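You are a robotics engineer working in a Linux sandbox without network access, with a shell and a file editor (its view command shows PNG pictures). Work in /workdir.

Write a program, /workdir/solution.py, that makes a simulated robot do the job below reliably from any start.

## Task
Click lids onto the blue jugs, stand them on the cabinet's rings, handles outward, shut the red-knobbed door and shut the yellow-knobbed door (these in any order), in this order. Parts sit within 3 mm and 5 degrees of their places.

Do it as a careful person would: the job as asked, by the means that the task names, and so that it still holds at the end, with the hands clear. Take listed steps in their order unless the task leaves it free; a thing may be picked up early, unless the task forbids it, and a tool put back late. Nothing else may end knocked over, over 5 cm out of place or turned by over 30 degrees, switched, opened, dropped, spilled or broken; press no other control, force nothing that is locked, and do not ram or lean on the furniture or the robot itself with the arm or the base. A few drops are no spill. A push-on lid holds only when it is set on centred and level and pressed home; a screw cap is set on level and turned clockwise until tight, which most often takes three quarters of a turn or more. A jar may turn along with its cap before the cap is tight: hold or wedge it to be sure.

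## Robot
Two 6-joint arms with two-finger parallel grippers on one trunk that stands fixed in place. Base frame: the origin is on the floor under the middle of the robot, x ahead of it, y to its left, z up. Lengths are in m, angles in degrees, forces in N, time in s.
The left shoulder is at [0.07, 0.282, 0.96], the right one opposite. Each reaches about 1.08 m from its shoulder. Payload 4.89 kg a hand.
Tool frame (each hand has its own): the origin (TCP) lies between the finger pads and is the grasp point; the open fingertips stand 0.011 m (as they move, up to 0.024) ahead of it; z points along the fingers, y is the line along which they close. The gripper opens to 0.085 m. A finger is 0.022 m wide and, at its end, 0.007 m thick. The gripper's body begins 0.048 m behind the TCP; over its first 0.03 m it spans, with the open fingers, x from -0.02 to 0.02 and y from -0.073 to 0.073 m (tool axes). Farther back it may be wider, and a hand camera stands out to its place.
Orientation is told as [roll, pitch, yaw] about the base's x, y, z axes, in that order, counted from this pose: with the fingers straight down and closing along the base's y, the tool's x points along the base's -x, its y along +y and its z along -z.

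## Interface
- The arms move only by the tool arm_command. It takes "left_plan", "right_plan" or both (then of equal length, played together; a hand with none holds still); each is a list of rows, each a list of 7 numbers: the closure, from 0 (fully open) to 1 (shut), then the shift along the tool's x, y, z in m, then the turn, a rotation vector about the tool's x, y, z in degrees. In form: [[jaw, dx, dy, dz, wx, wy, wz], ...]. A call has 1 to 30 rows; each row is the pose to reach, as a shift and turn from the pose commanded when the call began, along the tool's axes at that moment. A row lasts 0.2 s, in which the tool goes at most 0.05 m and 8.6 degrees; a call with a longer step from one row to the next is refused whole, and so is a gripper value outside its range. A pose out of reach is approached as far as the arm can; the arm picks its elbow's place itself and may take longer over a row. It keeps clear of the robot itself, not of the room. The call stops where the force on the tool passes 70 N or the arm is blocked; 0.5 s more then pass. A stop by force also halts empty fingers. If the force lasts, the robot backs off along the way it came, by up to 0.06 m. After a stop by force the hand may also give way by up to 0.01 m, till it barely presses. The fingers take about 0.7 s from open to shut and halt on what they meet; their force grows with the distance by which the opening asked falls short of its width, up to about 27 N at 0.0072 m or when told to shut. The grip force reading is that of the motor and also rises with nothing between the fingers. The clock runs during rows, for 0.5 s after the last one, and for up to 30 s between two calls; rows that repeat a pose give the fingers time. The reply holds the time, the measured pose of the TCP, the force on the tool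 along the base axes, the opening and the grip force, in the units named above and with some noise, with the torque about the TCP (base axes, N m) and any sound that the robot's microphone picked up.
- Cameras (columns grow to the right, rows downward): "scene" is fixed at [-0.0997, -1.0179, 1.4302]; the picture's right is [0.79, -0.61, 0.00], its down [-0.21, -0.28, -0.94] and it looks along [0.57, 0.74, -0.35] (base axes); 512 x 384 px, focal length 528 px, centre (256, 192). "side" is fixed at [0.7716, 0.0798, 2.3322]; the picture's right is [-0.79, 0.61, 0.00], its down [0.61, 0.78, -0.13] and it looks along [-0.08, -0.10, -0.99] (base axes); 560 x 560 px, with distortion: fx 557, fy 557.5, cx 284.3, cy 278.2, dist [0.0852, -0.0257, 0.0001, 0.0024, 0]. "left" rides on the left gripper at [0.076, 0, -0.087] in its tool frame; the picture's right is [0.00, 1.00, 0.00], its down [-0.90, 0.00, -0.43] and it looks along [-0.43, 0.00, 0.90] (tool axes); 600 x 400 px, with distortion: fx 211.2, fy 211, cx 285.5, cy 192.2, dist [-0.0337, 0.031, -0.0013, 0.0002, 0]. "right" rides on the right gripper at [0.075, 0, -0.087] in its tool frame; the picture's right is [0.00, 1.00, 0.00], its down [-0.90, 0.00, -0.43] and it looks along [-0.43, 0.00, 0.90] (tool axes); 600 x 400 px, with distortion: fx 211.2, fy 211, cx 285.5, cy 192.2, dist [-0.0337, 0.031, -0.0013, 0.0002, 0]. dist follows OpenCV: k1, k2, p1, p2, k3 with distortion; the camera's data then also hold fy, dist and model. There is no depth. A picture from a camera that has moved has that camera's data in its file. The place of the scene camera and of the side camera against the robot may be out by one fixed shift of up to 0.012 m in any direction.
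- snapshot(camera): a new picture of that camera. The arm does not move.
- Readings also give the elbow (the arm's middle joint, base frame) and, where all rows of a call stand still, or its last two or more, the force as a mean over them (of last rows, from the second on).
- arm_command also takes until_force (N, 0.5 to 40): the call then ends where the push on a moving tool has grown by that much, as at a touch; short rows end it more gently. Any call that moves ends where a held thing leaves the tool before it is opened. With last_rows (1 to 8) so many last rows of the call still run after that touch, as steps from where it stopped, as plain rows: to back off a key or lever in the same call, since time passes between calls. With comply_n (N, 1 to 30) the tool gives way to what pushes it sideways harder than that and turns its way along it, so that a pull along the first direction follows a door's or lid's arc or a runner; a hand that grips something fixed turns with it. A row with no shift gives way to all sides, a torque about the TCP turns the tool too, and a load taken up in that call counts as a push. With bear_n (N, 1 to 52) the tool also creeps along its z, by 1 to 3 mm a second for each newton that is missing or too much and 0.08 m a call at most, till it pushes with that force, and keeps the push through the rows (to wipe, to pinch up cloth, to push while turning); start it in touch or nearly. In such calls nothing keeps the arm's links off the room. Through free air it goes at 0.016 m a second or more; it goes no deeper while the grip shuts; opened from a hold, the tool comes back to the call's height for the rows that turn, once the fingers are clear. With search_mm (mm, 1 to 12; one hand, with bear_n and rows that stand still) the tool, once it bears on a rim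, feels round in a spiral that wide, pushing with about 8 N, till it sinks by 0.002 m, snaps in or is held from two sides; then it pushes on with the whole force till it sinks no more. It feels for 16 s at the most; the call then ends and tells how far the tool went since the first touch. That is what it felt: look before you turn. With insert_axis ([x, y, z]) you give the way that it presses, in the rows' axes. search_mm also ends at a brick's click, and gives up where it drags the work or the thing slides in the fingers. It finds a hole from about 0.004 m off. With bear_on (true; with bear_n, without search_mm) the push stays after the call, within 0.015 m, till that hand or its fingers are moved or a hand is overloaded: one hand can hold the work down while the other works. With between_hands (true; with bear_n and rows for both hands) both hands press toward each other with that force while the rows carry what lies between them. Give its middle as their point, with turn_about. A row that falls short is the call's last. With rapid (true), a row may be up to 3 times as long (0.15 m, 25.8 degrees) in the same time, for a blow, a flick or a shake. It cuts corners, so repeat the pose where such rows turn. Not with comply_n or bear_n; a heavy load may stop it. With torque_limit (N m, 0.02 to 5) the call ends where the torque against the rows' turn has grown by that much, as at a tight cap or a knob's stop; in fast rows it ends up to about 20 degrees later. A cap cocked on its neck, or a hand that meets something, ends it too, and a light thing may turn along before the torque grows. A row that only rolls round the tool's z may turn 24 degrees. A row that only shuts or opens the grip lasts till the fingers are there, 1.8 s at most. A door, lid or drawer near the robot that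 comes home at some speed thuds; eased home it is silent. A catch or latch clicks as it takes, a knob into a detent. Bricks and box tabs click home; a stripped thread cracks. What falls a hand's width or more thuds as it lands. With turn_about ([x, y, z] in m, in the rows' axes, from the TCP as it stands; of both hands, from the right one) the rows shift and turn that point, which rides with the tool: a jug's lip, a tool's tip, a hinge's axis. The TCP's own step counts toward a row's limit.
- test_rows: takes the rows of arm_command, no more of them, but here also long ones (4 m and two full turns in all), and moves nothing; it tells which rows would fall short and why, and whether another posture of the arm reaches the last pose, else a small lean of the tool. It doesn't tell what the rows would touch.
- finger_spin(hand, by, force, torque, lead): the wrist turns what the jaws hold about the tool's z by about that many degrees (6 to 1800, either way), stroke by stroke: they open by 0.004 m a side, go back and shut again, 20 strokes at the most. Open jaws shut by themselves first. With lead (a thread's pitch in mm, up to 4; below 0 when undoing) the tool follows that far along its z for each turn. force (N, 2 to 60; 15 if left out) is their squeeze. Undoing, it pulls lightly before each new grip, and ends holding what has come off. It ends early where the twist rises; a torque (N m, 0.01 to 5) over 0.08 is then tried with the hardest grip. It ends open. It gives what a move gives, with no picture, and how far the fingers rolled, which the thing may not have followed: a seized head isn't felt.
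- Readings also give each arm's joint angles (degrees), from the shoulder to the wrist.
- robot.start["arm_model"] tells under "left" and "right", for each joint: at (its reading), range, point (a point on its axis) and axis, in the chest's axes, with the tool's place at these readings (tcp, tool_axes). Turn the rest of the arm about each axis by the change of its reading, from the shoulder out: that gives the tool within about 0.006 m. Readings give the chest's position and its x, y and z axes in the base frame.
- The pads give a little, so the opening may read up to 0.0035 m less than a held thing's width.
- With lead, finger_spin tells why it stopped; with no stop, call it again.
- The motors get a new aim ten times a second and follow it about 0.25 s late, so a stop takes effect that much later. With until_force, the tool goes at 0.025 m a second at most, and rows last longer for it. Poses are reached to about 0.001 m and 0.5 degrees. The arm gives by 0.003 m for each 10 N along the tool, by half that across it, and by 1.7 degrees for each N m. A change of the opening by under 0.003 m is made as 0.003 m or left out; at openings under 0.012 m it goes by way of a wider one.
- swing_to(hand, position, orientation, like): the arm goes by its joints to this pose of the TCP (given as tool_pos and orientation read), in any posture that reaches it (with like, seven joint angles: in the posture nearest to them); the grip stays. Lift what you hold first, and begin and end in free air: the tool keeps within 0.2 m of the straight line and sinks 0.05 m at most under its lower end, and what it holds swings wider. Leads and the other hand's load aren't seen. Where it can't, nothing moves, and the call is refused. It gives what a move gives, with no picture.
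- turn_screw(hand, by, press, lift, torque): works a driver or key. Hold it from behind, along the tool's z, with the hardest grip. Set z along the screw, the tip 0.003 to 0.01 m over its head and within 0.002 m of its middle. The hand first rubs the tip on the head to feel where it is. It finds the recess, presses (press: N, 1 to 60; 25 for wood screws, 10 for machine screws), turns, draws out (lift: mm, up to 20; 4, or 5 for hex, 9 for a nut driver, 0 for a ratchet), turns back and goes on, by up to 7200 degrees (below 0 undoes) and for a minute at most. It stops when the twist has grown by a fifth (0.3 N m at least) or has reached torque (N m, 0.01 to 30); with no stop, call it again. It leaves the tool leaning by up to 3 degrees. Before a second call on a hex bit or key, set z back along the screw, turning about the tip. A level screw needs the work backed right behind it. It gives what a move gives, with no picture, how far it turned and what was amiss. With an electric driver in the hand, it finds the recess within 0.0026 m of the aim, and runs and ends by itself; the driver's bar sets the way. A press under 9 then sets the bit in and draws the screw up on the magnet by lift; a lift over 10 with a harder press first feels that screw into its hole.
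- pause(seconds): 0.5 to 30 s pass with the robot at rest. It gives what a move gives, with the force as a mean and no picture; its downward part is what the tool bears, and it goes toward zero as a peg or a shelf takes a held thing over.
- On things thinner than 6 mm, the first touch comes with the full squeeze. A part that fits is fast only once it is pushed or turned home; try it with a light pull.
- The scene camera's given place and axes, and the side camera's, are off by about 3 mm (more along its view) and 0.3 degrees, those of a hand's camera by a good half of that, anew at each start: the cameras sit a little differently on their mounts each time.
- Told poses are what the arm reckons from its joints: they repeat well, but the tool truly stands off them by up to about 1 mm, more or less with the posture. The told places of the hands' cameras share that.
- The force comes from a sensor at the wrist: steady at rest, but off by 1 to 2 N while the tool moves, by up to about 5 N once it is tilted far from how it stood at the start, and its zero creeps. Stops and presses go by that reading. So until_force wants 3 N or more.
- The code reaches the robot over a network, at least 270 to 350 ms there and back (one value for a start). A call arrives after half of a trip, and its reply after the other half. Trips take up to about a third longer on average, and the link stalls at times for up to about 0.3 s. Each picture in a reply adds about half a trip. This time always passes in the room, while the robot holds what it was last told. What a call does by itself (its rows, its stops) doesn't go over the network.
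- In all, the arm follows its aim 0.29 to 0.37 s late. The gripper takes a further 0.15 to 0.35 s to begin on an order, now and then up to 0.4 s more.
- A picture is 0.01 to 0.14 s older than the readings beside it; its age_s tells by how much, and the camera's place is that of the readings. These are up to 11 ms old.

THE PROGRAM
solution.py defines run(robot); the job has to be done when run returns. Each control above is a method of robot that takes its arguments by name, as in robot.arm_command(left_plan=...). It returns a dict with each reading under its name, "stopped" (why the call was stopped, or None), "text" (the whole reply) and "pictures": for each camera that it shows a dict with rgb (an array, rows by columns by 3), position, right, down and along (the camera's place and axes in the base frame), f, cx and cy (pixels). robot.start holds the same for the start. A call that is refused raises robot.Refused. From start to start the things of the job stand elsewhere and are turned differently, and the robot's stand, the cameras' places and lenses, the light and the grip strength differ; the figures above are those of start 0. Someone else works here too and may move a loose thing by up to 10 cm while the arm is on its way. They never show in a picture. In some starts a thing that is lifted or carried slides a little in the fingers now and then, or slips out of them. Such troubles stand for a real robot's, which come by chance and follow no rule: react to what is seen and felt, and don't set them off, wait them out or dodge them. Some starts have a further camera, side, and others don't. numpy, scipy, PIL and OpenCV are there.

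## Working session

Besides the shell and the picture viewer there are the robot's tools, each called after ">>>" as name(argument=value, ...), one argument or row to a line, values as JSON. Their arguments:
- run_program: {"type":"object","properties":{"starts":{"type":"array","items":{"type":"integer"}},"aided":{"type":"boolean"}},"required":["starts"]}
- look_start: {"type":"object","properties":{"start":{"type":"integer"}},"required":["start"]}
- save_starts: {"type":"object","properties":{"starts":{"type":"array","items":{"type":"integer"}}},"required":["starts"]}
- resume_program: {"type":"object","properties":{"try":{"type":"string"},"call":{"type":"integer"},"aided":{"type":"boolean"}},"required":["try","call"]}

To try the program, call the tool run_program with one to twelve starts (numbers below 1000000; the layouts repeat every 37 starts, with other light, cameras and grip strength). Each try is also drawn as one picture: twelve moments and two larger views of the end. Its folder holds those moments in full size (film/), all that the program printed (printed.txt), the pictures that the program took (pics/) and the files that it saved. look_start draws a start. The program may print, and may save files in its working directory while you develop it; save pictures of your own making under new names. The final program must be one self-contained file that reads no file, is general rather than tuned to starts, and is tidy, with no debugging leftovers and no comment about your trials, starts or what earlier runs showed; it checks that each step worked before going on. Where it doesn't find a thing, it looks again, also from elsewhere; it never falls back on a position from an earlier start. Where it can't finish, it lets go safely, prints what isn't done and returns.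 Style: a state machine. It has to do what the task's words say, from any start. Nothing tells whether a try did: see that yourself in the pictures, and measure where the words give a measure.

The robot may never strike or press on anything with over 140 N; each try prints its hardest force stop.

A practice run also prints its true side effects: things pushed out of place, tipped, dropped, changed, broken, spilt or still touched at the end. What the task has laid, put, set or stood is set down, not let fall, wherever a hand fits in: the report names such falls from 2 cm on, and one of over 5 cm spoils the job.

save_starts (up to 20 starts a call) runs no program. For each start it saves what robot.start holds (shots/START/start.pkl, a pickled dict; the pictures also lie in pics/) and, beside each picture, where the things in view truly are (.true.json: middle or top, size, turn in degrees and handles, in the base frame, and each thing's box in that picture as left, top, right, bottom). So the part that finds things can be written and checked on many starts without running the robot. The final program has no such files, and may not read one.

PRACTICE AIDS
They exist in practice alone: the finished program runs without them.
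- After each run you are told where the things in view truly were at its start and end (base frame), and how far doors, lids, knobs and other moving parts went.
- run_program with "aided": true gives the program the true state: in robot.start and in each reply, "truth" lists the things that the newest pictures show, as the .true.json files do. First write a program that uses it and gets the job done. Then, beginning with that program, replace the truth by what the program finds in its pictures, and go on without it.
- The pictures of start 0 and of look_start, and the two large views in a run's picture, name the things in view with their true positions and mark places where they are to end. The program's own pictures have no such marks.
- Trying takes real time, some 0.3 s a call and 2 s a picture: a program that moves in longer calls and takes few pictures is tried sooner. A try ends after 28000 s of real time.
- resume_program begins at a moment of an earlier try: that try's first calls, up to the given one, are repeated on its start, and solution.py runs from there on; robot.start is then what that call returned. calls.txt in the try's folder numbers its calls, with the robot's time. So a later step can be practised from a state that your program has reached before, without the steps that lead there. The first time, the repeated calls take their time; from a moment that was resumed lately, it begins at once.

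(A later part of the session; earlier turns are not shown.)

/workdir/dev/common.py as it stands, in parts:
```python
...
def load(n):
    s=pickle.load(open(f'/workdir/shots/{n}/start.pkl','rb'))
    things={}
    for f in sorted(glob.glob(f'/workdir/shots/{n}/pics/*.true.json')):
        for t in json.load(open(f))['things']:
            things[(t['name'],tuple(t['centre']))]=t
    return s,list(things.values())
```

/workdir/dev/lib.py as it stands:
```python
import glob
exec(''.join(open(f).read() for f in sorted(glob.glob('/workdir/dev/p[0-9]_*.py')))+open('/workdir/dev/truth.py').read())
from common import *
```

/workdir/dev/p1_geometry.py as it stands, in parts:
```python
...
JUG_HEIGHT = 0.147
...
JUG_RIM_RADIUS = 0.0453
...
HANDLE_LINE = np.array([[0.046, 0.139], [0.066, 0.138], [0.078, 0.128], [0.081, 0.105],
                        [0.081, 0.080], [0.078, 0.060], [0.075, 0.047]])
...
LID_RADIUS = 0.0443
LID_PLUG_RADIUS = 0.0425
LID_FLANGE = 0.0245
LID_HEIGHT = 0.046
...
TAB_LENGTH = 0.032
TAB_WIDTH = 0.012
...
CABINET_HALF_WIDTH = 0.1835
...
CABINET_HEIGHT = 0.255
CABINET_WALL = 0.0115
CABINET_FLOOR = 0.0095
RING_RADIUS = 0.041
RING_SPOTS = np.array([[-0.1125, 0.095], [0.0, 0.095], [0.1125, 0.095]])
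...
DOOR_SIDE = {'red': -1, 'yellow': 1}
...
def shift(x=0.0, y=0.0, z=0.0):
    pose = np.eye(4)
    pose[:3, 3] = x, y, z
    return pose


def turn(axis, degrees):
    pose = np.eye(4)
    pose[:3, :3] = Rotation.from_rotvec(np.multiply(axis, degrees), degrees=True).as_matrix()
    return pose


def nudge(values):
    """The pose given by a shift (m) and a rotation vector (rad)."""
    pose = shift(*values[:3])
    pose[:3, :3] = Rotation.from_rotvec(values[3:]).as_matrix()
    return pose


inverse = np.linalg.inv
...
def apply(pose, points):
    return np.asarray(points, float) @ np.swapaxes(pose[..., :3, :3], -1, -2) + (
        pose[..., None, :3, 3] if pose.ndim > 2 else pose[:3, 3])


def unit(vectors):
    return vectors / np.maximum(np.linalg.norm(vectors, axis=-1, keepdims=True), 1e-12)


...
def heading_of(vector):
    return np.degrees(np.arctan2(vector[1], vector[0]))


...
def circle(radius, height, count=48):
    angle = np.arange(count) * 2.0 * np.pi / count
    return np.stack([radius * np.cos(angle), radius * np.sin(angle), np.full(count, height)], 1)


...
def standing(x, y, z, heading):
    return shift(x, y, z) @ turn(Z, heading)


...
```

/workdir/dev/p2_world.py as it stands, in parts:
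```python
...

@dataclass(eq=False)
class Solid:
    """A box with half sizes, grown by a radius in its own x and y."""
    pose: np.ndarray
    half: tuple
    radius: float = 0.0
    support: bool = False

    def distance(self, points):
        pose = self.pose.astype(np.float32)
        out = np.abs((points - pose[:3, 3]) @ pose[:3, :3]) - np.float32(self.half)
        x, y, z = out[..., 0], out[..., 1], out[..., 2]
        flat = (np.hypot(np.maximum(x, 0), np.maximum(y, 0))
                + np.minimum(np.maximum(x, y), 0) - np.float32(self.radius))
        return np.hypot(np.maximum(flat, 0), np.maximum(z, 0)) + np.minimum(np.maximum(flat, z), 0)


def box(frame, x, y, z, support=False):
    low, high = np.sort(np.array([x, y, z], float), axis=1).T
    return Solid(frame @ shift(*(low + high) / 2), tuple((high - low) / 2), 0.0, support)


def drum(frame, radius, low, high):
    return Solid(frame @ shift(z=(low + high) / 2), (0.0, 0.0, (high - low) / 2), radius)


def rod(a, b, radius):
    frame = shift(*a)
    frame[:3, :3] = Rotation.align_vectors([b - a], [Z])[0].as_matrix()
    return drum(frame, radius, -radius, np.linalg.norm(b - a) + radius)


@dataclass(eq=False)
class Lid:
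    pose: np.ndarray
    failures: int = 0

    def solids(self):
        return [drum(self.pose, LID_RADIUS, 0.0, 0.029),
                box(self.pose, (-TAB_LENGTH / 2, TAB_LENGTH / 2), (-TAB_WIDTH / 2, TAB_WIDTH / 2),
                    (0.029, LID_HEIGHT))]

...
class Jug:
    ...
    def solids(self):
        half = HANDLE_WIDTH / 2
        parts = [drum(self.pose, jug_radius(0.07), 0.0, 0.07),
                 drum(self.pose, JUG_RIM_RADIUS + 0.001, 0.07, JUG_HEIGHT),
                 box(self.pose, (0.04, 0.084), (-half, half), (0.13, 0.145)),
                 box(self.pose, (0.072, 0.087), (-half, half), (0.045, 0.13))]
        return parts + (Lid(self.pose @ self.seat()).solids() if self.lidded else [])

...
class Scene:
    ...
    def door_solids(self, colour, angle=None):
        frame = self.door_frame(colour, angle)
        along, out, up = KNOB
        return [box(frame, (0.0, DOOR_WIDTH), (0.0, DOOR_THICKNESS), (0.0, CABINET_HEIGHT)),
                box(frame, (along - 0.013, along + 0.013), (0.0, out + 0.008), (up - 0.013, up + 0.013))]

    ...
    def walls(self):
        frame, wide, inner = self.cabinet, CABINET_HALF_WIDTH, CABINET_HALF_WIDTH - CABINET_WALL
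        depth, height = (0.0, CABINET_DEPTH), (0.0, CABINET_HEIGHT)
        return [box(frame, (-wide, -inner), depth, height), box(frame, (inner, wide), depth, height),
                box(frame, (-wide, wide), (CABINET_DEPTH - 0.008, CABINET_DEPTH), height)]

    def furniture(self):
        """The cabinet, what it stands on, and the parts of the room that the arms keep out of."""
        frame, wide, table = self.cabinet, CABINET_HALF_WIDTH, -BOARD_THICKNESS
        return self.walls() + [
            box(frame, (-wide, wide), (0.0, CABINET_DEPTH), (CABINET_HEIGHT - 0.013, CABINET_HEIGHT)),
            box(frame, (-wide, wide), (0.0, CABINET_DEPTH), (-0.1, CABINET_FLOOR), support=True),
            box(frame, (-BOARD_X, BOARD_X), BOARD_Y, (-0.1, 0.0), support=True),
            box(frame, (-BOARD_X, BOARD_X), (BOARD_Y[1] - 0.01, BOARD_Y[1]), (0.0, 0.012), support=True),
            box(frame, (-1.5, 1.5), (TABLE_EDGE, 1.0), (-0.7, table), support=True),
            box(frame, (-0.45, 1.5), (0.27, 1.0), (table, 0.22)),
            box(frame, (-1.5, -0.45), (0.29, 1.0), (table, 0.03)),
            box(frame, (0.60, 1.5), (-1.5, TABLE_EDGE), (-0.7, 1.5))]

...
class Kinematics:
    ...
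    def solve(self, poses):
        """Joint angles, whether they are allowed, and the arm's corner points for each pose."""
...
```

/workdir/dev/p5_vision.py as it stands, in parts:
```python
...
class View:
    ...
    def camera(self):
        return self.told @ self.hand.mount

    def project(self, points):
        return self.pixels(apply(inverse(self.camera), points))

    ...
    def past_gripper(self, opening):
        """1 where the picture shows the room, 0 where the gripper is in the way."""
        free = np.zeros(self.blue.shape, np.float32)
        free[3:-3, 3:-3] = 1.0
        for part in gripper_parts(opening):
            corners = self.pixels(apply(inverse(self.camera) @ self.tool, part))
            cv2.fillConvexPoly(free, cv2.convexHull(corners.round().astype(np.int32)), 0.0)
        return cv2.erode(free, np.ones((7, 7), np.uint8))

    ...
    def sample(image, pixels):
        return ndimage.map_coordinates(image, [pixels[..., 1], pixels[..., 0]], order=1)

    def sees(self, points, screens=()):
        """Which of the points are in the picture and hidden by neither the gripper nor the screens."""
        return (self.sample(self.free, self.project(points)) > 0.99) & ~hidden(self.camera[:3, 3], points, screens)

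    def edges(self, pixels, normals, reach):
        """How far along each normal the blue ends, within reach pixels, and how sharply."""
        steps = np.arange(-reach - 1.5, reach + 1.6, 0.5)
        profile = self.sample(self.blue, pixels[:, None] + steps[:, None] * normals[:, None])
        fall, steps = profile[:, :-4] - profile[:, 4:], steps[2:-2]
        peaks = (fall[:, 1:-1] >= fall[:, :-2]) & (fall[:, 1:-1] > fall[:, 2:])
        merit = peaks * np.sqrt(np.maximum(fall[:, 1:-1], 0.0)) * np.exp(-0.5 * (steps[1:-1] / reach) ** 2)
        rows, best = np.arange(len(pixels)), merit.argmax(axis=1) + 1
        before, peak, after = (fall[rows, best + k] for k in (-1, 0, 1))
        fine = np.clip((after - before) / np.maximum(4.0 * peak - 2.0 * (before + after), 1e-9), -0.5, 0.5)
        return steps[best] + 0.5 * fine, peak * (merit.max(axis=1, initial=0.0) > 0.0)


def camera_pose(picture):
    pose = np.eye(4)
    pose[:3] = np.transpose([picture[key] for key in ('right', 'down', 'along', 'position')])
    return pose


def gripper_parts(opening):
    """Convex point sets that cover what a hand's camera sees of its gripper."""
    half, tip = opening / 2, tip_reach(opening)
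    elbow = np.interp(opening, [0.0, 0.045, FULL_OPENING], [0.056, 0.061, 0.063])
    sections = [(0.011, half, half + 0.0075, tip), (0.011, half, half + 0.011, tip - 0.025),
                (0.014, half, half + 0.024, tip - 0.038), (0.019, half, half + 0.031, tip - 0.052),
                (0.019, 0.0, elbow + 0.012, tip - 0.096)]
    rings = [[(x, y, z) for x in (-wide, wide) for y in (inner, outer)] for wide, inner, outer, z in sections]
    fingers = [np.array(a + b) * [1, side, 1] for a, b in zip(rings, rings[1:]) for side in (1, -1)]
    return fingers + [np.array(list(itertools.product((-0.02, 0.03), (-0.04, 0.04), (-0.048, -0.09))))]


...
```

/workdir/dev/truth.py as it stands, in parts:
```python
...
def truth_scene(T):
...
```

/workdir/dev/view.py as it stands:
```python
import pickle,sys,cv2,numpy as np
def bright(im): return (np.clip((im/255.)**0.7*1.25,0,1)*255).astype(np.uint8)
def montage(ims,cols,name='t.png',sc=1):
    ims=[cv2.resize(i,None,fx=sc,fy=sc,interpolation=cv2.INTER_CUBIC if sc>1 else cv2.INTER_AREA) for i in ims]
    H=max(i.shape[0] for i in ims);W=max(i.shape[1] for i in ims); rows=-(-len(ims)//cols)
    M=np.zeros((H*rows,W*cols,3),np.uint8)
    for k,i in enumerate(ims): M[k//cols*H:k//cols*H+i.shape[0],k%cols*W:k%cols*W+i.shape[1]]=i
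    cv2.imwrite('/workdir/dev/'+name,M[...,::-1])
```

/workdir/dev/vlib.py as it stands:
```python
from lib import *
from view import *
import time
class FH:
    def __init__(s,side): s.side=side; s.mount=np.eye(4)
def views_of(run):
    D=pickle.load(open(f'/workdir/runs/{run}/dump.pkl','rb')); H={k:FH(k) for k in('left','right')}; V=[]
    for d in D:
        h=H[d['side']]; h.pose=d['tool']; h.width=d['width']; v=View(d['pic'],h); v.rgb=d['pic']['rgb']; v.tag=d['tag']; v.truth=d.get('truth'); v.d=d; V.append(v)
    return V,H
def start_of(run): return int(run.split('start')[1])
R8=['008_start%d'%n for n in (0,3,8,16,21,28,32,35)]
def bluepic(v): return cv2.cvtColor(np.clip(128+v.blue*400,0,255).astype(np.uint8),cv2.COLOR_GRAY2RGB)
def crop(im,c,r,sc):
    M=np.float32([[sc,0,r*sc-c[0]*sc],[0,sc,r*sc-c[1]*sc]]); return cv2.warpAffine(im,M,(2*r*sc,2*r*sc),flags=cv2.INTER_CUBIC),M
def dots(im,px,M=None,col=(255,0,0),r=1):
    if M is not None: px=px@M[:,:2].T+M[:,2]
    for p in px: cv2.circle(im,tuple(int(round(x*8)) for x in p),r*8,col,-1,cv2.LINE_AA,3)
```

View /workdir/dev/t.png

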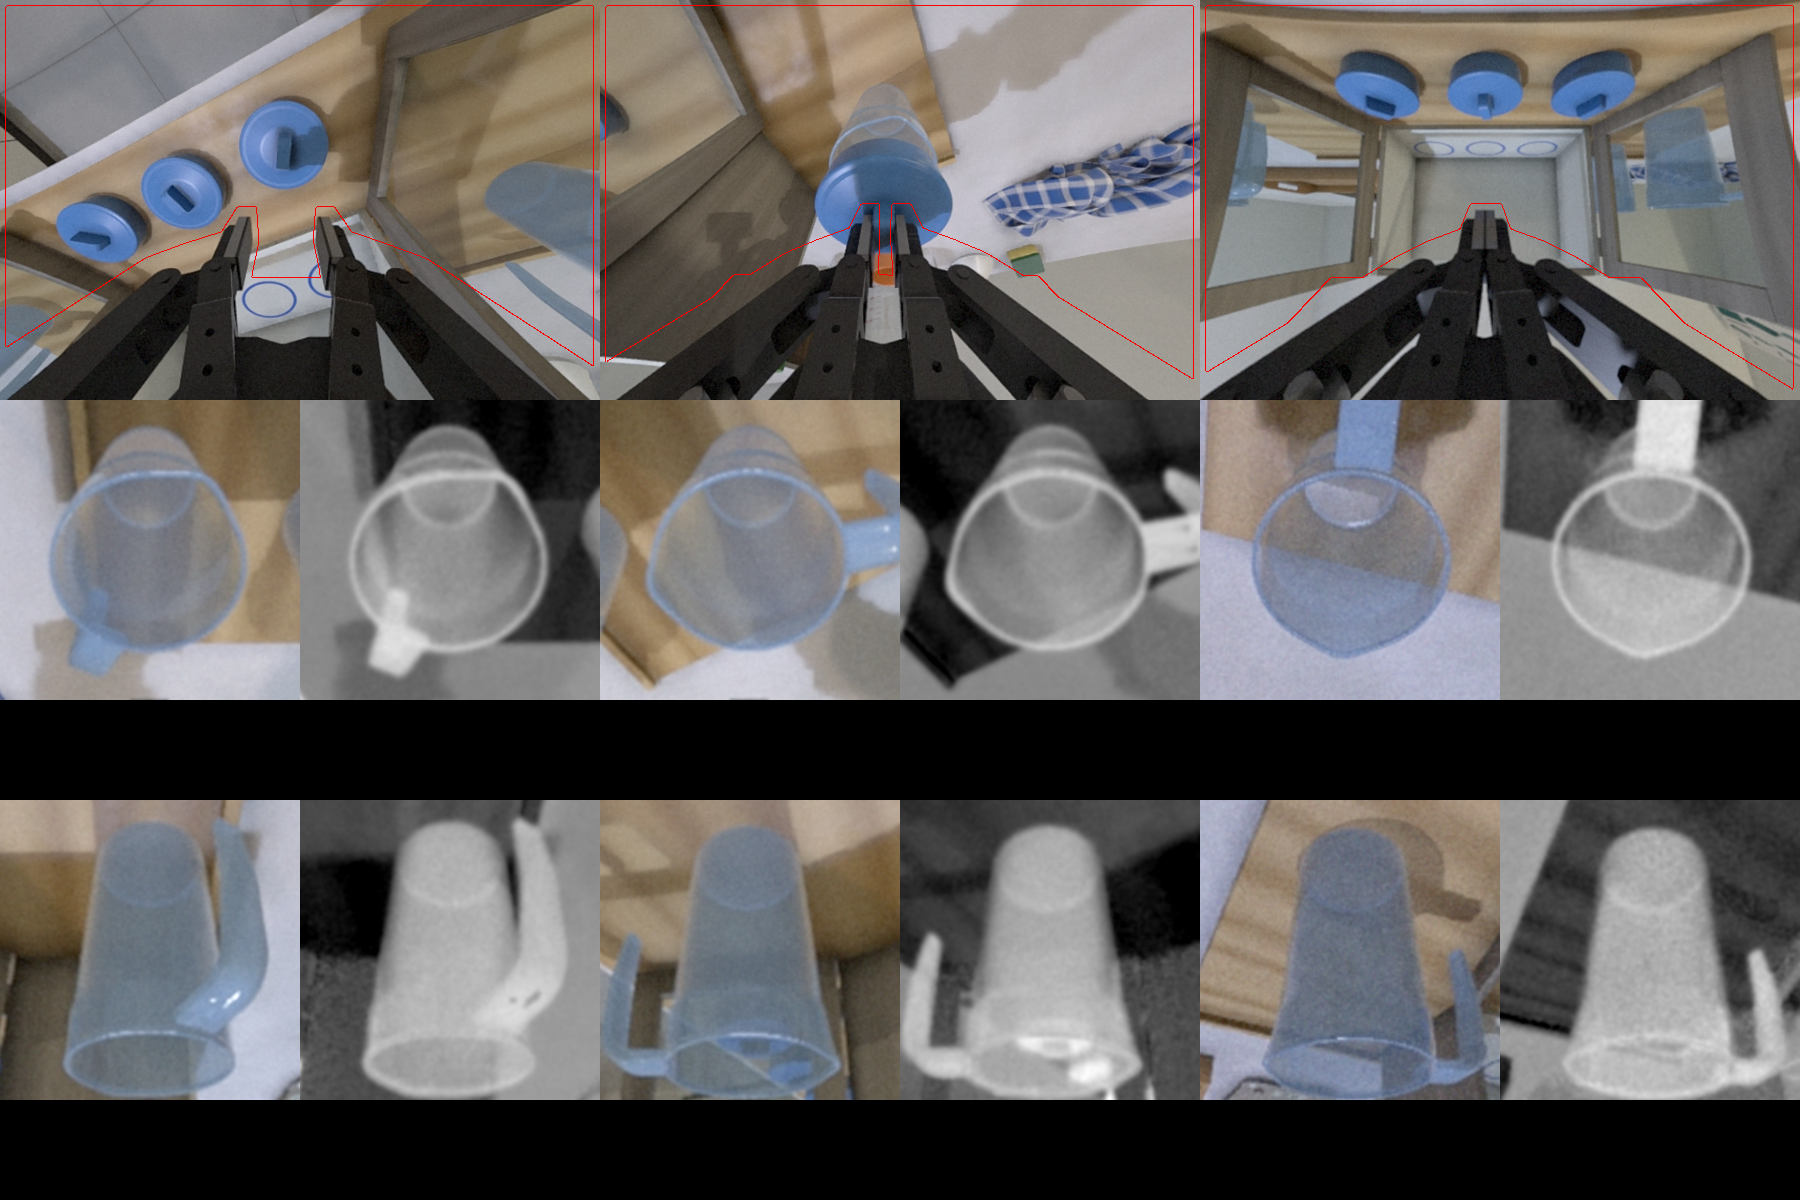

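```bash
cd /workdir/dev; python3 - <<'E'
s=open('p5_vision.py').read()
a=s.index('    def edges('); b=s.index('def camera_pose')
s=s[:a]+'''    def edges(self, pixels, normals, lines, reach):
        """How far along each normal, within reach pixels, the blue ends or (lines) peaks, and how sharply."""
        steps = np.arange(-reach - 3.0, reach + 3.1, 0.5)
        profile = self.sample(self.blue, pixels[:, None] + steps[:, None] * normals[:, None])
        fall = np.where(lines[:, None], profile[:, 5:-5] - (profile[:, :-10] + profile[:, 10:]) / 2,
                        profile[:, 3:-7] - profile[:, 7:-3])
        steps = steps[5:-5]
        peaks = (fall[:, 1:-1] >= fall[:, :-2]) & (fall[:, 1:-1] > fall[:, 2:])
        merit = peaks * np.sqrt(np.maximum(fall[:, 1:-1], 0.0)) * np.exp(-0.5 * (steps[1:-1] / reach) ** 2)
        rows, best = np.arange(len(pixels)), merit.argmax(axis=1) + 1
        before, peak, after = (fall[rows, best + k] for k in (-1, 0, 1))
        fine = np.clip((after - before) / np.maximum(4.0 * peak - 2.0 * (before + after), 1e-9), -0.5, 0.5)
        return steps[best] + 0.5 * fine, peak * (merit.max(axis=1) > 0.0)


'''+s[b:]
a=s.index('    sections = ['); b=s.index('    rings = [[')
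s=s[:a]+'''    sections = [(0.010, half, half + 0.0075, tip), (0.009, half, half + 0.012, tip - 0.027),
                (0.009, half, half + 0.027, tip - 0.05), (0.011, 0.0, elbow + 0.008, tip - 0.096)]
'''+s[b:]
s=s.replace("cv2.erode(free, np.ones((7, 7), np.uint8))","cv2.erode(free, np.ones((9, 9), np.uint8))")
s+='''

@dataclass
class Shape:
    """What a thing looks like: convex parts that give its silhouette, and closed thin lines."""
    parts: list
    lines: list = ()

    def outline(self, view, pose):
        """Points of the silhouette and the lines in the thing's frame, their outward normals in
        the picture, and which of them belong to lines."""
        seen = inverse(view.camera) @ pose
        hulls = []
        for part in self.parts:
            pixels = view.pixels(apply(seen, part))
            order = cv2.convexHull(pixels.astype(np.float32), returnPoints=False)[:, 0]
            hulls.append((part[order], pixels[order], outward(pixels[order], 0)))
        pieces = []
        for k, (corners, pixels, normals) in enumerate(hulls):
            ends = np.cumsum(np.linalg.norm(np.roll(pixels, -1, 0) - pixels, axis=1) + 1e-9)
            along = np.arange(1.0, ends[-1], max(2.5, ends[-1] / 150))
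            side = np.searchsorted(ends, along)
            left = ((ends[side] - along) / np.diff(ends, prepend=0.0)[side])[:, None]
            points = left * corners[side] + (1.0 - left) * np.roll(corners, -1, 0)[side]
            probes = view.pixels(apply(seen, points))
            clear = np.ones(len(points), bool)
            for _, other, other_normals in hulls[:k] + hulls[k + 1:]:
                for ahead in (0.5, 3.0):
                    beyond = (probes + ahead * normals[side]) @ other_normals.T - np.sum(other * other_normals, 1)
                    clear &= beyond.max(axis=1, initial=-1.0) > 0.0
            pieces.append((points[clear], normals[side][clear], np.zeros(clear.sum(), bool)))
        for line in self.lines:
            pieces.append((line, outward(view.pixels(apply(seen, line)), 1), np.ones(len(line), bool)))
        return [np.concatenate(piece) for piece in zip(*pieces)]


def outward(corners, back):
    """The normals of a convex polygon's sides (back 0) or at its corners (back 1)."""
    normals = unit((np.roll(corners, -1, 0) - np.roll(corners, back, 0))[:, ::-1] * [1.0, -1.0])
    return normals * np.sign(np.sum(normals * (corners - corners.mean(axis=0))))


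@dataclass
class Fit:
    pose: np.ndarray
    values: np.ndarray
    support: float  # the share of the outline in view that lies on an edge
    count: int  # of the outline's points in view


def fit(views, shape, pose_of, spread, screens=(), reaches=(8.0, 5.0, 3.0, 2.0, 2.0)):
    """Finds the values, expected to lie within their spread, for which the shape at
    pose_of(values, view) has its outline on the edges in the views."""
    spread, values = np.array(spread), np.zeros(len(spread))
    misses = strengths = np.zeros(0)
    for reach in reaches:
        rows = []
        for view in views:
            pose = pose_of(values, view)
            points, normals, lines = shape.outline(view, pose)
            seen = view.sees(apply(pose, points), screens)
            if seen.sum() >= 5:
                points, normals = points[seen], normals[seen]
                pixels = view.project(apply(pose, points))
                slopes = [np.sum((view.project(apply(pose_of(values + step, view), points)) - pixels) * normals, 1)
                          for step in np.diag(spread) * 0.01]
                rows.append((*view.edges(pixels, normals, lines[seen], reach), np.transpose(slopes) * 100.0))
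        if not rows:
            return Fit(pose_of(values, None), values, 0.0, 0)
        offsets, strengths, slopes = (np.concatenate(column) for column in zip(*rows))
        misses = offsets
        for scale in np.linspace(reach, reach / 3.0, 6):
            weights = np.clip(strengths / 0.06, 0.0, 1.0) ** 2 / (1.0 + (misses / scale) ** 2) ** 2 * 2.0 / reach
            step = np.linalg.solve((slopes.T * weights) @ slopes + np.eye(len(values)),
                                   (slopes.T * weights) @ offsets - values / spread)
            misses = offsets - slopes @ step
        values = values + step * spread
    on_edge = np.clip(strengths / 0.04, 0.0, 1.0) * np.exp(-0.5 * (misses / 0.9) ** 2)
    return Fit(pose_of(values, None), values, float(on_edge.mean()), len(on_edge))


def slid(pose, values):
    """A pose after a shift in x, y, z and a turn (rad) about the upright through its origin."""
    return shift(*pose[:3, 3] + values[:3]) @ nudge([0, 0, 0, 0, 0, values[3]]) @ shift(*-pose[:3, 3]) @ pose


RINGS = Shape([], [circle(RING_RADIUS, CABINET_FLOOR) + (x, y, 0.0) for x, y in RING_SPOTS])


def ring_filter(radius, step, width):
    """Weights that respond to a thin circle on a grid."""
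    reach = int((radius + 4 * width) / step)
    across = (np.hypot(*np.mgrid[-reach:reach + 1, -reach:reach + 1]) * step - radius) / width
    on, beside = np.exp(-across ** 2 / 2), np.exp(-(abs(across) - 2.5) ** 2 / 2)
    return on / on.sum() - beside / beside.sum()


def find_cabinet(views):
    """The cabinet's pose, from the row of rings on its floor; None if the views don't show it."""
    step, corner = 0.004, np.array([0.35, -0.65])
    grid = corner + np.moveaxis(np.mgrid[:230, :325], 0, -1) * step
    lines = [cv2.morphologyEx(view.blue, cv2.MORPH_TOPHAT, np.ones((7, 7))).clip(0.0, 0.12) * view.free
             for view in views]
    headings = np.arange(0.0, 180.0, 1.0)
    row = np.stack([np.cos(np.radians(headings)), np.sin(np.radians(headings))]) * RING_SPOTS[2, 0] / step
    guesses = []
    for height in np.arange(0.55, 0.9, 0.01):
        points = np.dstack([grid, np.full(grid.shape[:2], height)])
        votes = sum(view.sample(line, view.project(points)) for view, line in zip(views, lines))
        votes = cv2.filter2D(votes, -1, ring_filter(RING_RADIUS, step, step))
        peaks = np.argwhere(votes == ndimage.maximum_filter(votes, 9))
        for peak in peaks[np.argsort(-votes[tuple(peaks.T)])[:8]]:
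            three = np.array([ndimage.map_coordinates(votes, peak[:, None] + k * row, order=1) for k in (-1, 0, 1)])
            merit = three.min(axis=0) + three.mean(axis=0)
            pose = standing(*corner + peak * step, height, headings[merit.argmax()])
            if pose[:2, 1] @ pose[:2, 3] < 0.0:
                pose = pose @ turn(Z, 180.0)
            guesses.append((merit.max(), pose @ shift(0.0, -RING_SPOTS[1, 1], -CABINET_FLOOR)))
    fits = [fit(views, RINGS, lambda values, _, pose=pose: slid(pose, values), (0.01, 0.01, 0.01, 0.03),
                Scene(pose).walls(), (3.0, 2.0, 2.0))
            for _, pose in sorted(guesses, key=lambda guess: -guess[0])[:4]]
    best = max(fits, key=lambda found: found.support * found.count)
    return best.pose if best.support > 0.5 and best.count > 100 else None


def calibrate(views, scene, hands):
    """Fits the cabinet's pose and how each camera sits on its mount to views of the rings."""
    def pose_of(values, view):
        pose = slid(scene.cabinet, values)
        if view is None:
            return pose
        first = 4 + 6 * hands.index(view.hand)
        return view.camera @ inverse(view.camera @ nudge(values[first:first + 6])) @ pose

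    found = fit(views, RINGS, pose_of, [0.01, 0.01, 0.01, 0.03] + ([0.0008] * 3 + [0.0013] * 3) * len(hands),
                scene.screens(), (5.0, 3.0, 2.0, 2.0))
    scene.cabinet = found.pose
    for hand, values in zip(hands, found.values[4:].reshape(-1, 6)):
        hand.mount = hand.mount @ nudge(values)
    return found
'''
open('p5_vision.py','w').write(s)
s=open('p2_world.py').read()
s=s.replace('''    def furniture(self):''','''    def screens(self, without=()):
        """What may hide a thing from a camera."""
        rail = box(self.cabinet, (-CABINET_HALF_WIDTH, CABINET_HALF_WIDTH), (0.0, CABINET_WALL),
                   (CABINET_HEIGHT - 0.013, CABINET_HEIGHT))
        doors = [self.door_solids(colour)[0] for colour in DOOR_SIDE if colour not in without]
        things = [solid for thing in self.jugs + self.lids if thing not in without for solid in thing.solids()[:2]]
        return self.walls() + [rail] + doors + things

    def furniture(self):''')
open('p2_world.py','w').write(s)
E
cat > q.py <<'E'
from vlib import *
np.set_printoptions(precision=2,suppress=True,linewidth=200)
for run in R8:
    V,H=views_of(run); s,T=load(start_of(run)); S=truth_scene(T); t=time.time()
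    c=find_cabinet([v for v in V if v.tag=='first'])
    if c is None: print(run,None); continue
    e=lambda c:((inverse(S.cabinet)@c)[:3,3]*1000,round(heading_of((inverse(S.cabinet)@c)[:3,0]),2))
    print(run,'%.1fs'%(time.time()-t),*e(c),end=' | ')
    S2=Scene(c); f=calibrate([v for v in V if v.tag in('calib','first','survey')],S2,list(H.values()))
    print(*e(S2.cabinet),round(f.support,2),f.count,f.values[4:]*1000)
E
python3 q.py
```

```text
008_start0 0.5s [ 0.37 -0.14 -2.42] -0.37 | [ 0.65  0.53 -0.26] 0.07 0.93 1531 [ 0.67  3.27  1.34 -3.83  2.25  0.61  0.59  0.32 -0.99 -0.9  -0.14  1.89]
008_start3 0.5s [-0.97  2.21 -0.58] -1.0 | [ 0.02  0.51 -0.73] -0.08 0.93 1539 [ 1.3   0.38 -3.04 -0.53  0.34 -1.81  0.28 -1.9  -0.43  0.85 -0.55 -0.13]
008_start8 0.5s [ 3.6  -2.91 -1.65] -0.52 | [ 1.12 -0.72 -1.96] -0.02 0.9 1521 [ 1.34 -1.32 -0.57  0.35  3.08 -0.16  0.32 -0.57 -3.01 -0.68  1.91 -0.31]
008_start16 0.5s [ 1.96  4.37 -3.14] -0.01 | [-0.43  1.12  0.23] 0.01 0.95 1589 [ 0.4  -0.44 -1.57 -0.07  0.37  0.05  1.46  0.03 -0.78 -0.79  1.6   0.59]
008_start21 0.5s [ 2.13  4.42 -0.45] -0.15 | [0.13 2.   0.64] 0.06 0.93 1476 [ 0.44  1.63 -0.29 -1.11  1.05  1.54  0.91 -0.52 -0.27  1.02  0.55 -0.36]
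008_start28 0.4s [ 2.74  3.74 -5.93] -0.16 | [-0.81  1.04  0.52] 0.01 0.95 1513 [-1.37  0.82 -0.12 -0.58 -0.93  0.26  1.87 -0.56 -1.74 -1.15  1.89  1.5 ]
008_start32 0.4s [ 3.12 -1.41 -3.1 ] -0.05 | [-0.24 -0.14 -1.28] -0.0 0.94 1591 [ 2.48  0.37 -0.51 -1.3   2.41  0.04  1.17  0.   -1.77 -2.92  0.74  0.84]
008_start35 0.5s [ 1.25 -1.16 -2.03] -0.14 | [0.07 1.18 1.02] -0.02 0.93 1486 [ 1.19  0.64 -1.22 -1.03  2.06 -0.54  2.03  0.69  1.21 -2.12  0.95  0.67]
```

```bash
cd /workdir/dev; cat > p6_things.py <<'E'


def rim(radius, height, spout):
    """The jug's mouth: a circle drawn out to a spout opposite the handle."""
    points = circle(1.0, 0.0, 72)
    off_spout = np.degrees(np.arccos(-points[:, 0]))
    return points * (radius + spout * np.maximum(1.0 - off_spout / 30.0, 0.0) ** 1.5)[:, None] + height * Z


def handle_parts():
    along = unit(np.gradient(HANDLE_LINE, axis=0))
    sections = [[(r + out * thick * up, side * wide, h - out * thick * ahead) for out in (1, -1) for side in (1, -1)]
                for (r, h), (ahead, up), (thick, wide) in zip(HANDLE_LINE, along, HANDLE_SECTIONS / 2)]
    return [np.array(a + b) for a, b in zip(sections, sections[1:])]


def lathe(*profile):
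    return np.concatenate([circle(radius, height) for radius, height in profile])


HANDLE_SECTIONS = np.array([[0.011, 0.024], [0.011, 0.024], [0.011, 0.023], [0.010, 0.021], [0.009, 0.018],
                            [0.008, 0.016], [0.006, 0.012]])
JUG_PARTS = [lathe((0.034, 0.0), (0.0355, 0.003), (0.0425, 0.12)),
             np.r_[lathe((0.0425, 0.118), (0.0445, 0.125)), rim(JUG_RIM_RADIUS, JUG_HEIGHT, 0.004)]] + handle_parts()
TAB_CORNERS = np.array(list(itertools.product((-TAB_LENGTH / 2, TAB_LENGTH / 2), (-TAB_WIDTH / 2, TAB_WIDTH / 2),
                                              (0.029, LID_HEIGHT))))
LID_SHAPE = Shape([lathe((LID_PLUG_RADIUS, 0.0), (LID_PLUG_RADIUS, 0.02)),
                   lathe((LID_RADIUS, 0.02), (LID_RADIUS, LID_FLANGE), (0.03, 0.029))])
OPEN_JUG_SHAPE = Shape(JUG_PARTS, [rim(0.0445, JUG_HEIGHT - 0.001, 0.004)])
E
cat >> vlib.py <<'E'
np.set_printoptions(precision=2,suppress=True,linewidth=200)
def calibrated(run):
    V,H=views_of(run); s,T=load(start_of(run)); S=truth_scene(T); S2=Scene(S.cabinet.copy(),dict(S.doors))
    calibrate([v for v in V if v.tag in('calib','first','survey')],S2,list(H.values()))
    return V,H,S,S2
def overlay(v,shape,pose,screens=(),r=None,sc=4,f=None,size=450):
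    p,n,l=shape.outline(v,pose); seen=v.sees(apply(pose,p),screens); px=v.project(apply(pose,p))
    c=(px.min(0)+px.max(0))/2; r=int(np.ptp(px,axis=0).max()/2+8)
    im,M=crop((f or (lambda v:bright(v.rgb)))(v),c,r,6); k=size/im.shape[0]; im=cv2.resize(im,(size,size),interpolation=cv2.INTER_AREA); M=M*k
    dots(im,px[seen],M); dots(im,px[~seen],M,(255,255,0)); return im
E
cat > q.py <<'E'
from vlib import *
ims=[]
for run in ['008_start21','008_start3']:
    V,H,S,S2=calibrated(run)
    for j in S.jugs[:2]:
        W=[v for v in V if v.tag in('jugtop','jugside') and np.linalg.norm(v.project(j.middle)-(285,140))<60]
        f=fit(W,OPEN_JUG_SHAPE,lambda x,_:slid(j.pose,x),(0.005,0.005,0.002,0.1),S.screens((j,)))
        print(len(W),f.values*1000,f.support)
        ims+=[overlay(v,OPEN_JUG_SHAPE,f.pose,S.screens((j,)),f=bluepic) for v in W[:2]]
V,H=views_of('006_start13')
for i in (0,1,3,20):
    v=V[i]; p=v.d['thing'][1]; sh=LID_SHAPE if i<20 else OPEN_JUG_SHAPE
    f=fit([v],sh,lambda x,_:p@nudge(x),(0.005,0.005,0.002,0.02,0.02,0.02)); print(f.values*1000,f.support); ims.append(overlay(v,sh,f.pose))
montage(ims,4)
E
python3 q.py
```

```text
2 [-0.75  0.33 -0.88 19.69] 0.537997289251474
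2 [ -0.27   0.17   0.03 -18.04] 0.5760121688267423
2 [ -0.37  -1.02  -0.58 -18.81] 0.6570379768738662
2 [  0.47  -0.53  -0.96 -53.24] 0.608069569287171
[  0.51  -2.42   1.93 -11.41 -10.33   1.59] 0.9656525233489546
[ 1.07 -2.45  1.42 -3.56 -0.13  0.04] 0.8508779641834805
[ 0.87 -1.21  1.64  0.29  1.33 -0.95] 0.8225649921028843
[ -1.31   3.19   3.21   0.64   3.17 -37.01] 0.6206627984822175
```

View /workdir/dev/t.png

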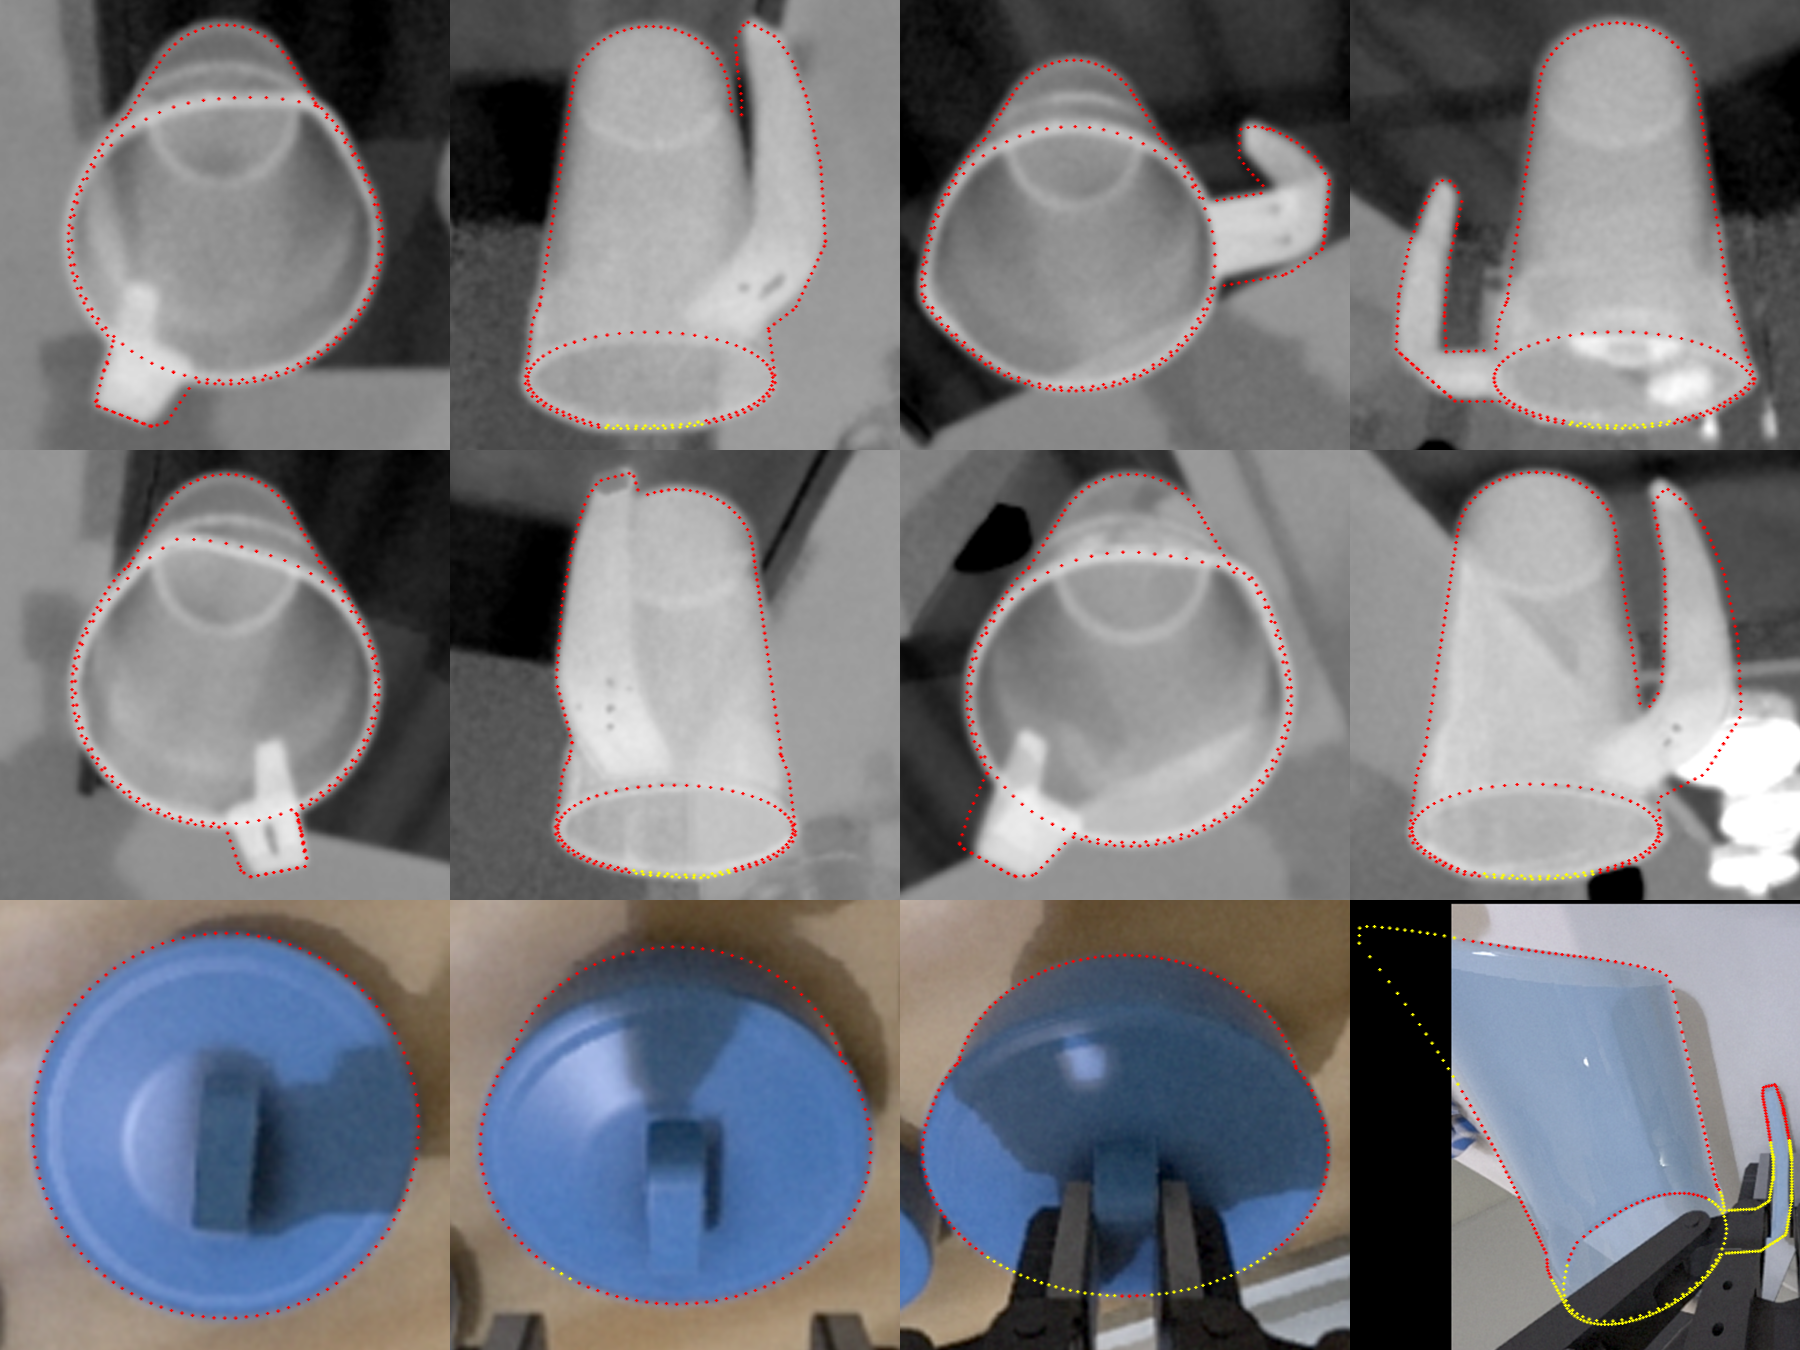

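```bash
cd /workdir/dev; cat > q.py <<'E'
from vlib import *
rows=[];errs=[]
def resid(v,shape,pose,screens):
    p,n,l=shape.outline(v,pose); s=v.sees(apply(pose,p),screens); p,n,l=p[s],n[s],l[s]; w=apply(pose,p)
    o,st=v.edges(v.project(w),n,l,3.0); mm=np.linalg.norm(w-v.camera[:3,3],axis=1)/211*1000
    return np.c_[p*1000,o,mm,st,l]
for run in R8:
    V,H,S,S2=calibrated(run)
    for j in S.jugs:
        if not j.upright: continue
        W=[v for v in V if v.tag in('jugtop','jugside') and np.linalg.norm(v.project(j.middle)-(285,140))<60]
        if not W: continue
        f=fit(W,OPEN_JUG_SHAPE,lambda x,_:slid(j.pose,x),(0.005,0.005,0.002,0.1),S.screens((j,)))
        errs.append(np.r_[f.values[:3]*1000-((S2.cabinet-S.cabinet)[:3,3]*1000)*[0,0,1],np.degrees(f.values[3]),f.support,len(W)])
        for v in W: r=resid(v,OPEN_JUG_SHAPE,f.pose,S.screens((j,))); rows.append(np.c_[r,np.full(len(r),v.tag=='jugtop')])
errs=np.array(errs); print(errs.mean(0),errs.std(0),len(errs))
R=np.concatenate(rows); R=R[R[:,5]>0.03]; r=np.hypot(R[:,0],R[:,1]); h=R[:,2]; az=np.degrees(np.arctan2(abs(R[:,1]),R[:,0])); line=R[:,6]>0
def rep(name,m):
    for top in (1,0):
        k=m&(R[:,7]==top)
        print('%-16s'%name if top else '   side:',('n%5d px %5.2f mm %5.2f sd %.2f st %.2f'%(k.sum(),np.median(R[k,3]),np.median(R[k,3]*R[k,4]),1.48*np.median(abs(R[k,3]-np.median(R[k,3]))),np.median(R[k,5])) if k.sum()>5 else ' '*42),end='' if top else '\n')
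body=~line&(r<50)&((az>20)|(h<115))
for a,b in [(-1,1),(1,4),(4,30),(30,60),(60,90),(90,117),(117,126),(126,145),(145,150)]: rep('body %d'%a,body&(h>a)&(h<=b))
for a in [0,20,50,90,120,140,147,152,157,162,167,172,177]: rep('line %d'%a,line&(az>=a)&(az<a+(20 if a<140 else 5)))
hd=~line&~body
for a,b in [(40,50),(50,70),(70,95),(95,120),(120,135),(135,150)]:
    c=np.interp(h,HANDLE_LINE[:1:-1,1]*1000,HANDLE_LINE[:1:-1,0]*1000)
    rep('h out %d'%a,hd&(h>a)&(h<=b)&(R[:,0]>c)); rep('h in %d'%a,hd&(h>a)&(h<=b)&(R[:,0]<c))
E
python3 q.py
```

```text
[-0.41 -0.32 -0.04 -0.33  0.6   2.  ] [0.69 0.99 0.84 1.54 0.05 0.  ] 19
body -1                                                       side: n  298 px  0.79 mm  1.10 sd 0.80 st 0.12
body 1           n  355 px  1.30 mm  2.03 sd 0.64 st 0.12   side: n  186 px  0.65 mm  0.94 sd 0.68 st 0.09
body 4           n   83 px  1.00 mm  1.50 sd 0.49 st 0.09   side: n  232 px  0.35 mm  0.50 sd 1.13 st 0.09
body 30          n  107 px  0.81 mm  1.12 sd 0.90 st 0.09   side: n  254 px  0.20 mm  0.27 sd 1.23 st 0.08
body 60          n   96 px  1.14 mm  1.43 sd 1.00 st 0.10   side: n  222 px  0.16 mm  0.20 sd 1.76 st 0.09
body 90          n   31 px  0.35 mm  0.36 sd 1.09 st 0.10   side: n  186 px  0.68 mm  0.78 sd 1.30 st 0.08
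body 117         n  181 px -0.21 mm -0.22 sd 1.26 st 0.14   side: n  112 px  0.63 mm  0.69 sd 1.34 st 0.09
body 126         n  109 px  0.61 mm  0.59 sd 0.86 st 0.16   side: n  193 px  0.02 mm  0.02 sd 1.32 st 0.08
body 145         n 1237 px  0.52 mm  0.52 sd 0.54 st 0.10   side: n  421 px  0.57 mm  0.68 sd 0.68 st 0.10
line 0           n   98 px  0.03 mm  0.03 sd 0.94 st 0.06   side: n   68 px -0.32 mm -0.35 sd 0.91 st 0.04
line 20          n  130 px -0.16 mm -0.16 sd 0.40 st 0.08   side: n   66 px -0.27 mm -0.29 sd 0.83 st 0.05
line 50          n  171 px -0.19 mm -0.20 sd 0.38 st 0.08   side: n   76 px -0.16 mm -0.17 sd 0.50 st 0.05
line 90          n  182 px -0.21 mm -0.20 sd 0.45 st 0.08   side: n  130 px -0.07 mm -0.07 sd 0.73 st 0.06
line 120         n  129 px -0.33 mm -0.33 sd 0.47 st 0.07   side: n   91 px -0.54 mm -0.60 sd 0.61 st 0.06
line 140         n   37 px -0.46 mm -0.45 sd 0.56 st 0.07   side: n   24 px -0.52 mm -0.62 sd 0.48 st 0.06
line 147         n   37 px -0.41 mm -0.39 sd 0.64 st 0.08   side: n   22 px -0.41 mm -0.50 sd 0.51 st 0.06
line 152         n   37 px -0.23 mm -0.23 sd 0.52 st 0.07   side: n   22 px -0.59 mm -0.70 sd 0.51 st 0.06
line 157         n   37 px -0.38 mm -0.36 sd 0.40 st 0.08   side: n   22 px -0.31 mm -0.37 sd 0.47 st 0.06
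line 162         n   37 px -0.24 mm -0.23 sd 0.58 st 0.08   side: n   20 px -0.15 mm -0.18 sd 0.49 st 0.06
line 167         n   38 px  0.08 mm  0.08 sd 0.92 st 0.08   side: n   21 px -0.08 mm -0.10 sd 0.69 st 0.06
line 172         n   37 px  0.29 mm  0.26 sd 0.84 st 0.07   side: n   23 px  0.04 mm  0.05 sd 0.43 st 0.06
line 177         n   19 px -0.27 mm -0.27 sd 0.53 st 0.08   side: n   14 px -0.47 mm -0.54 sd 0.31 st 0.06
h out 40         n   12 px  1.46 mm  1.95 sd 0.15 st 0.18   side: n   74 px  0.68 mm  0.77 sd 1.15 st 0.14
h in 40          n   35 px -1.13 mm -1.59 sd 0.87 st 0.16   side: n   45 px -1.05 mm -1.48 sd 0.93 st 0.14
h out 50         n   40 px  0.02 mm  0.02 sd 1.25 st 0.14   side: n  111 px -0.75 mm -0.78 sd 0.96 st 0.13
h in 50          n   17 px -2.96 mm -4.02 sd 0.34 st 0.17   side: n   56 px -1.60 mm -2.31 sd 1.13 st 0.14
h out 70         n   85 px -0.18 mm -0.26 sd 0.78 st 0.13   side: n  126 px -0.68 mm -0.68 sd 0.83 st 0.13
h in 70                                                       side: n   62 px -1.42 mm -2.00 sd 1.57 st 0.13
h out 95         n  119 px -0.32 mm -0.39 sd 0.71 st 0.15   side: n  151 px -0.68 mm -0.67 sd 0.82 st 0.13
h in 95          n    7 px -1.60 mm -1.56 sd 1.18 st 0.06   side: n   67 px -1.61 mm -2.06 sd 1.37 st 0.14
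h out 120        n  319 px -0.14 mm -0.16 sd 0.63 st 0.12   side: n  133 px  0.25 mm  0.28 sd 1.14 st 0.11
h in 120         n  101 px -0.13 mm -0.13 sd 0.70 st 0.19   side: n   62 px -0.66 mm -0.73 sd 1.15 st 0.13
h out 135                                                     side:                                           
h in 135         n  203 px -0.39 mm -0.37 sd 1.35 st 0.16   side: n  235 px -0.35 mm -0.37 sd 1.42 st 0.11
```

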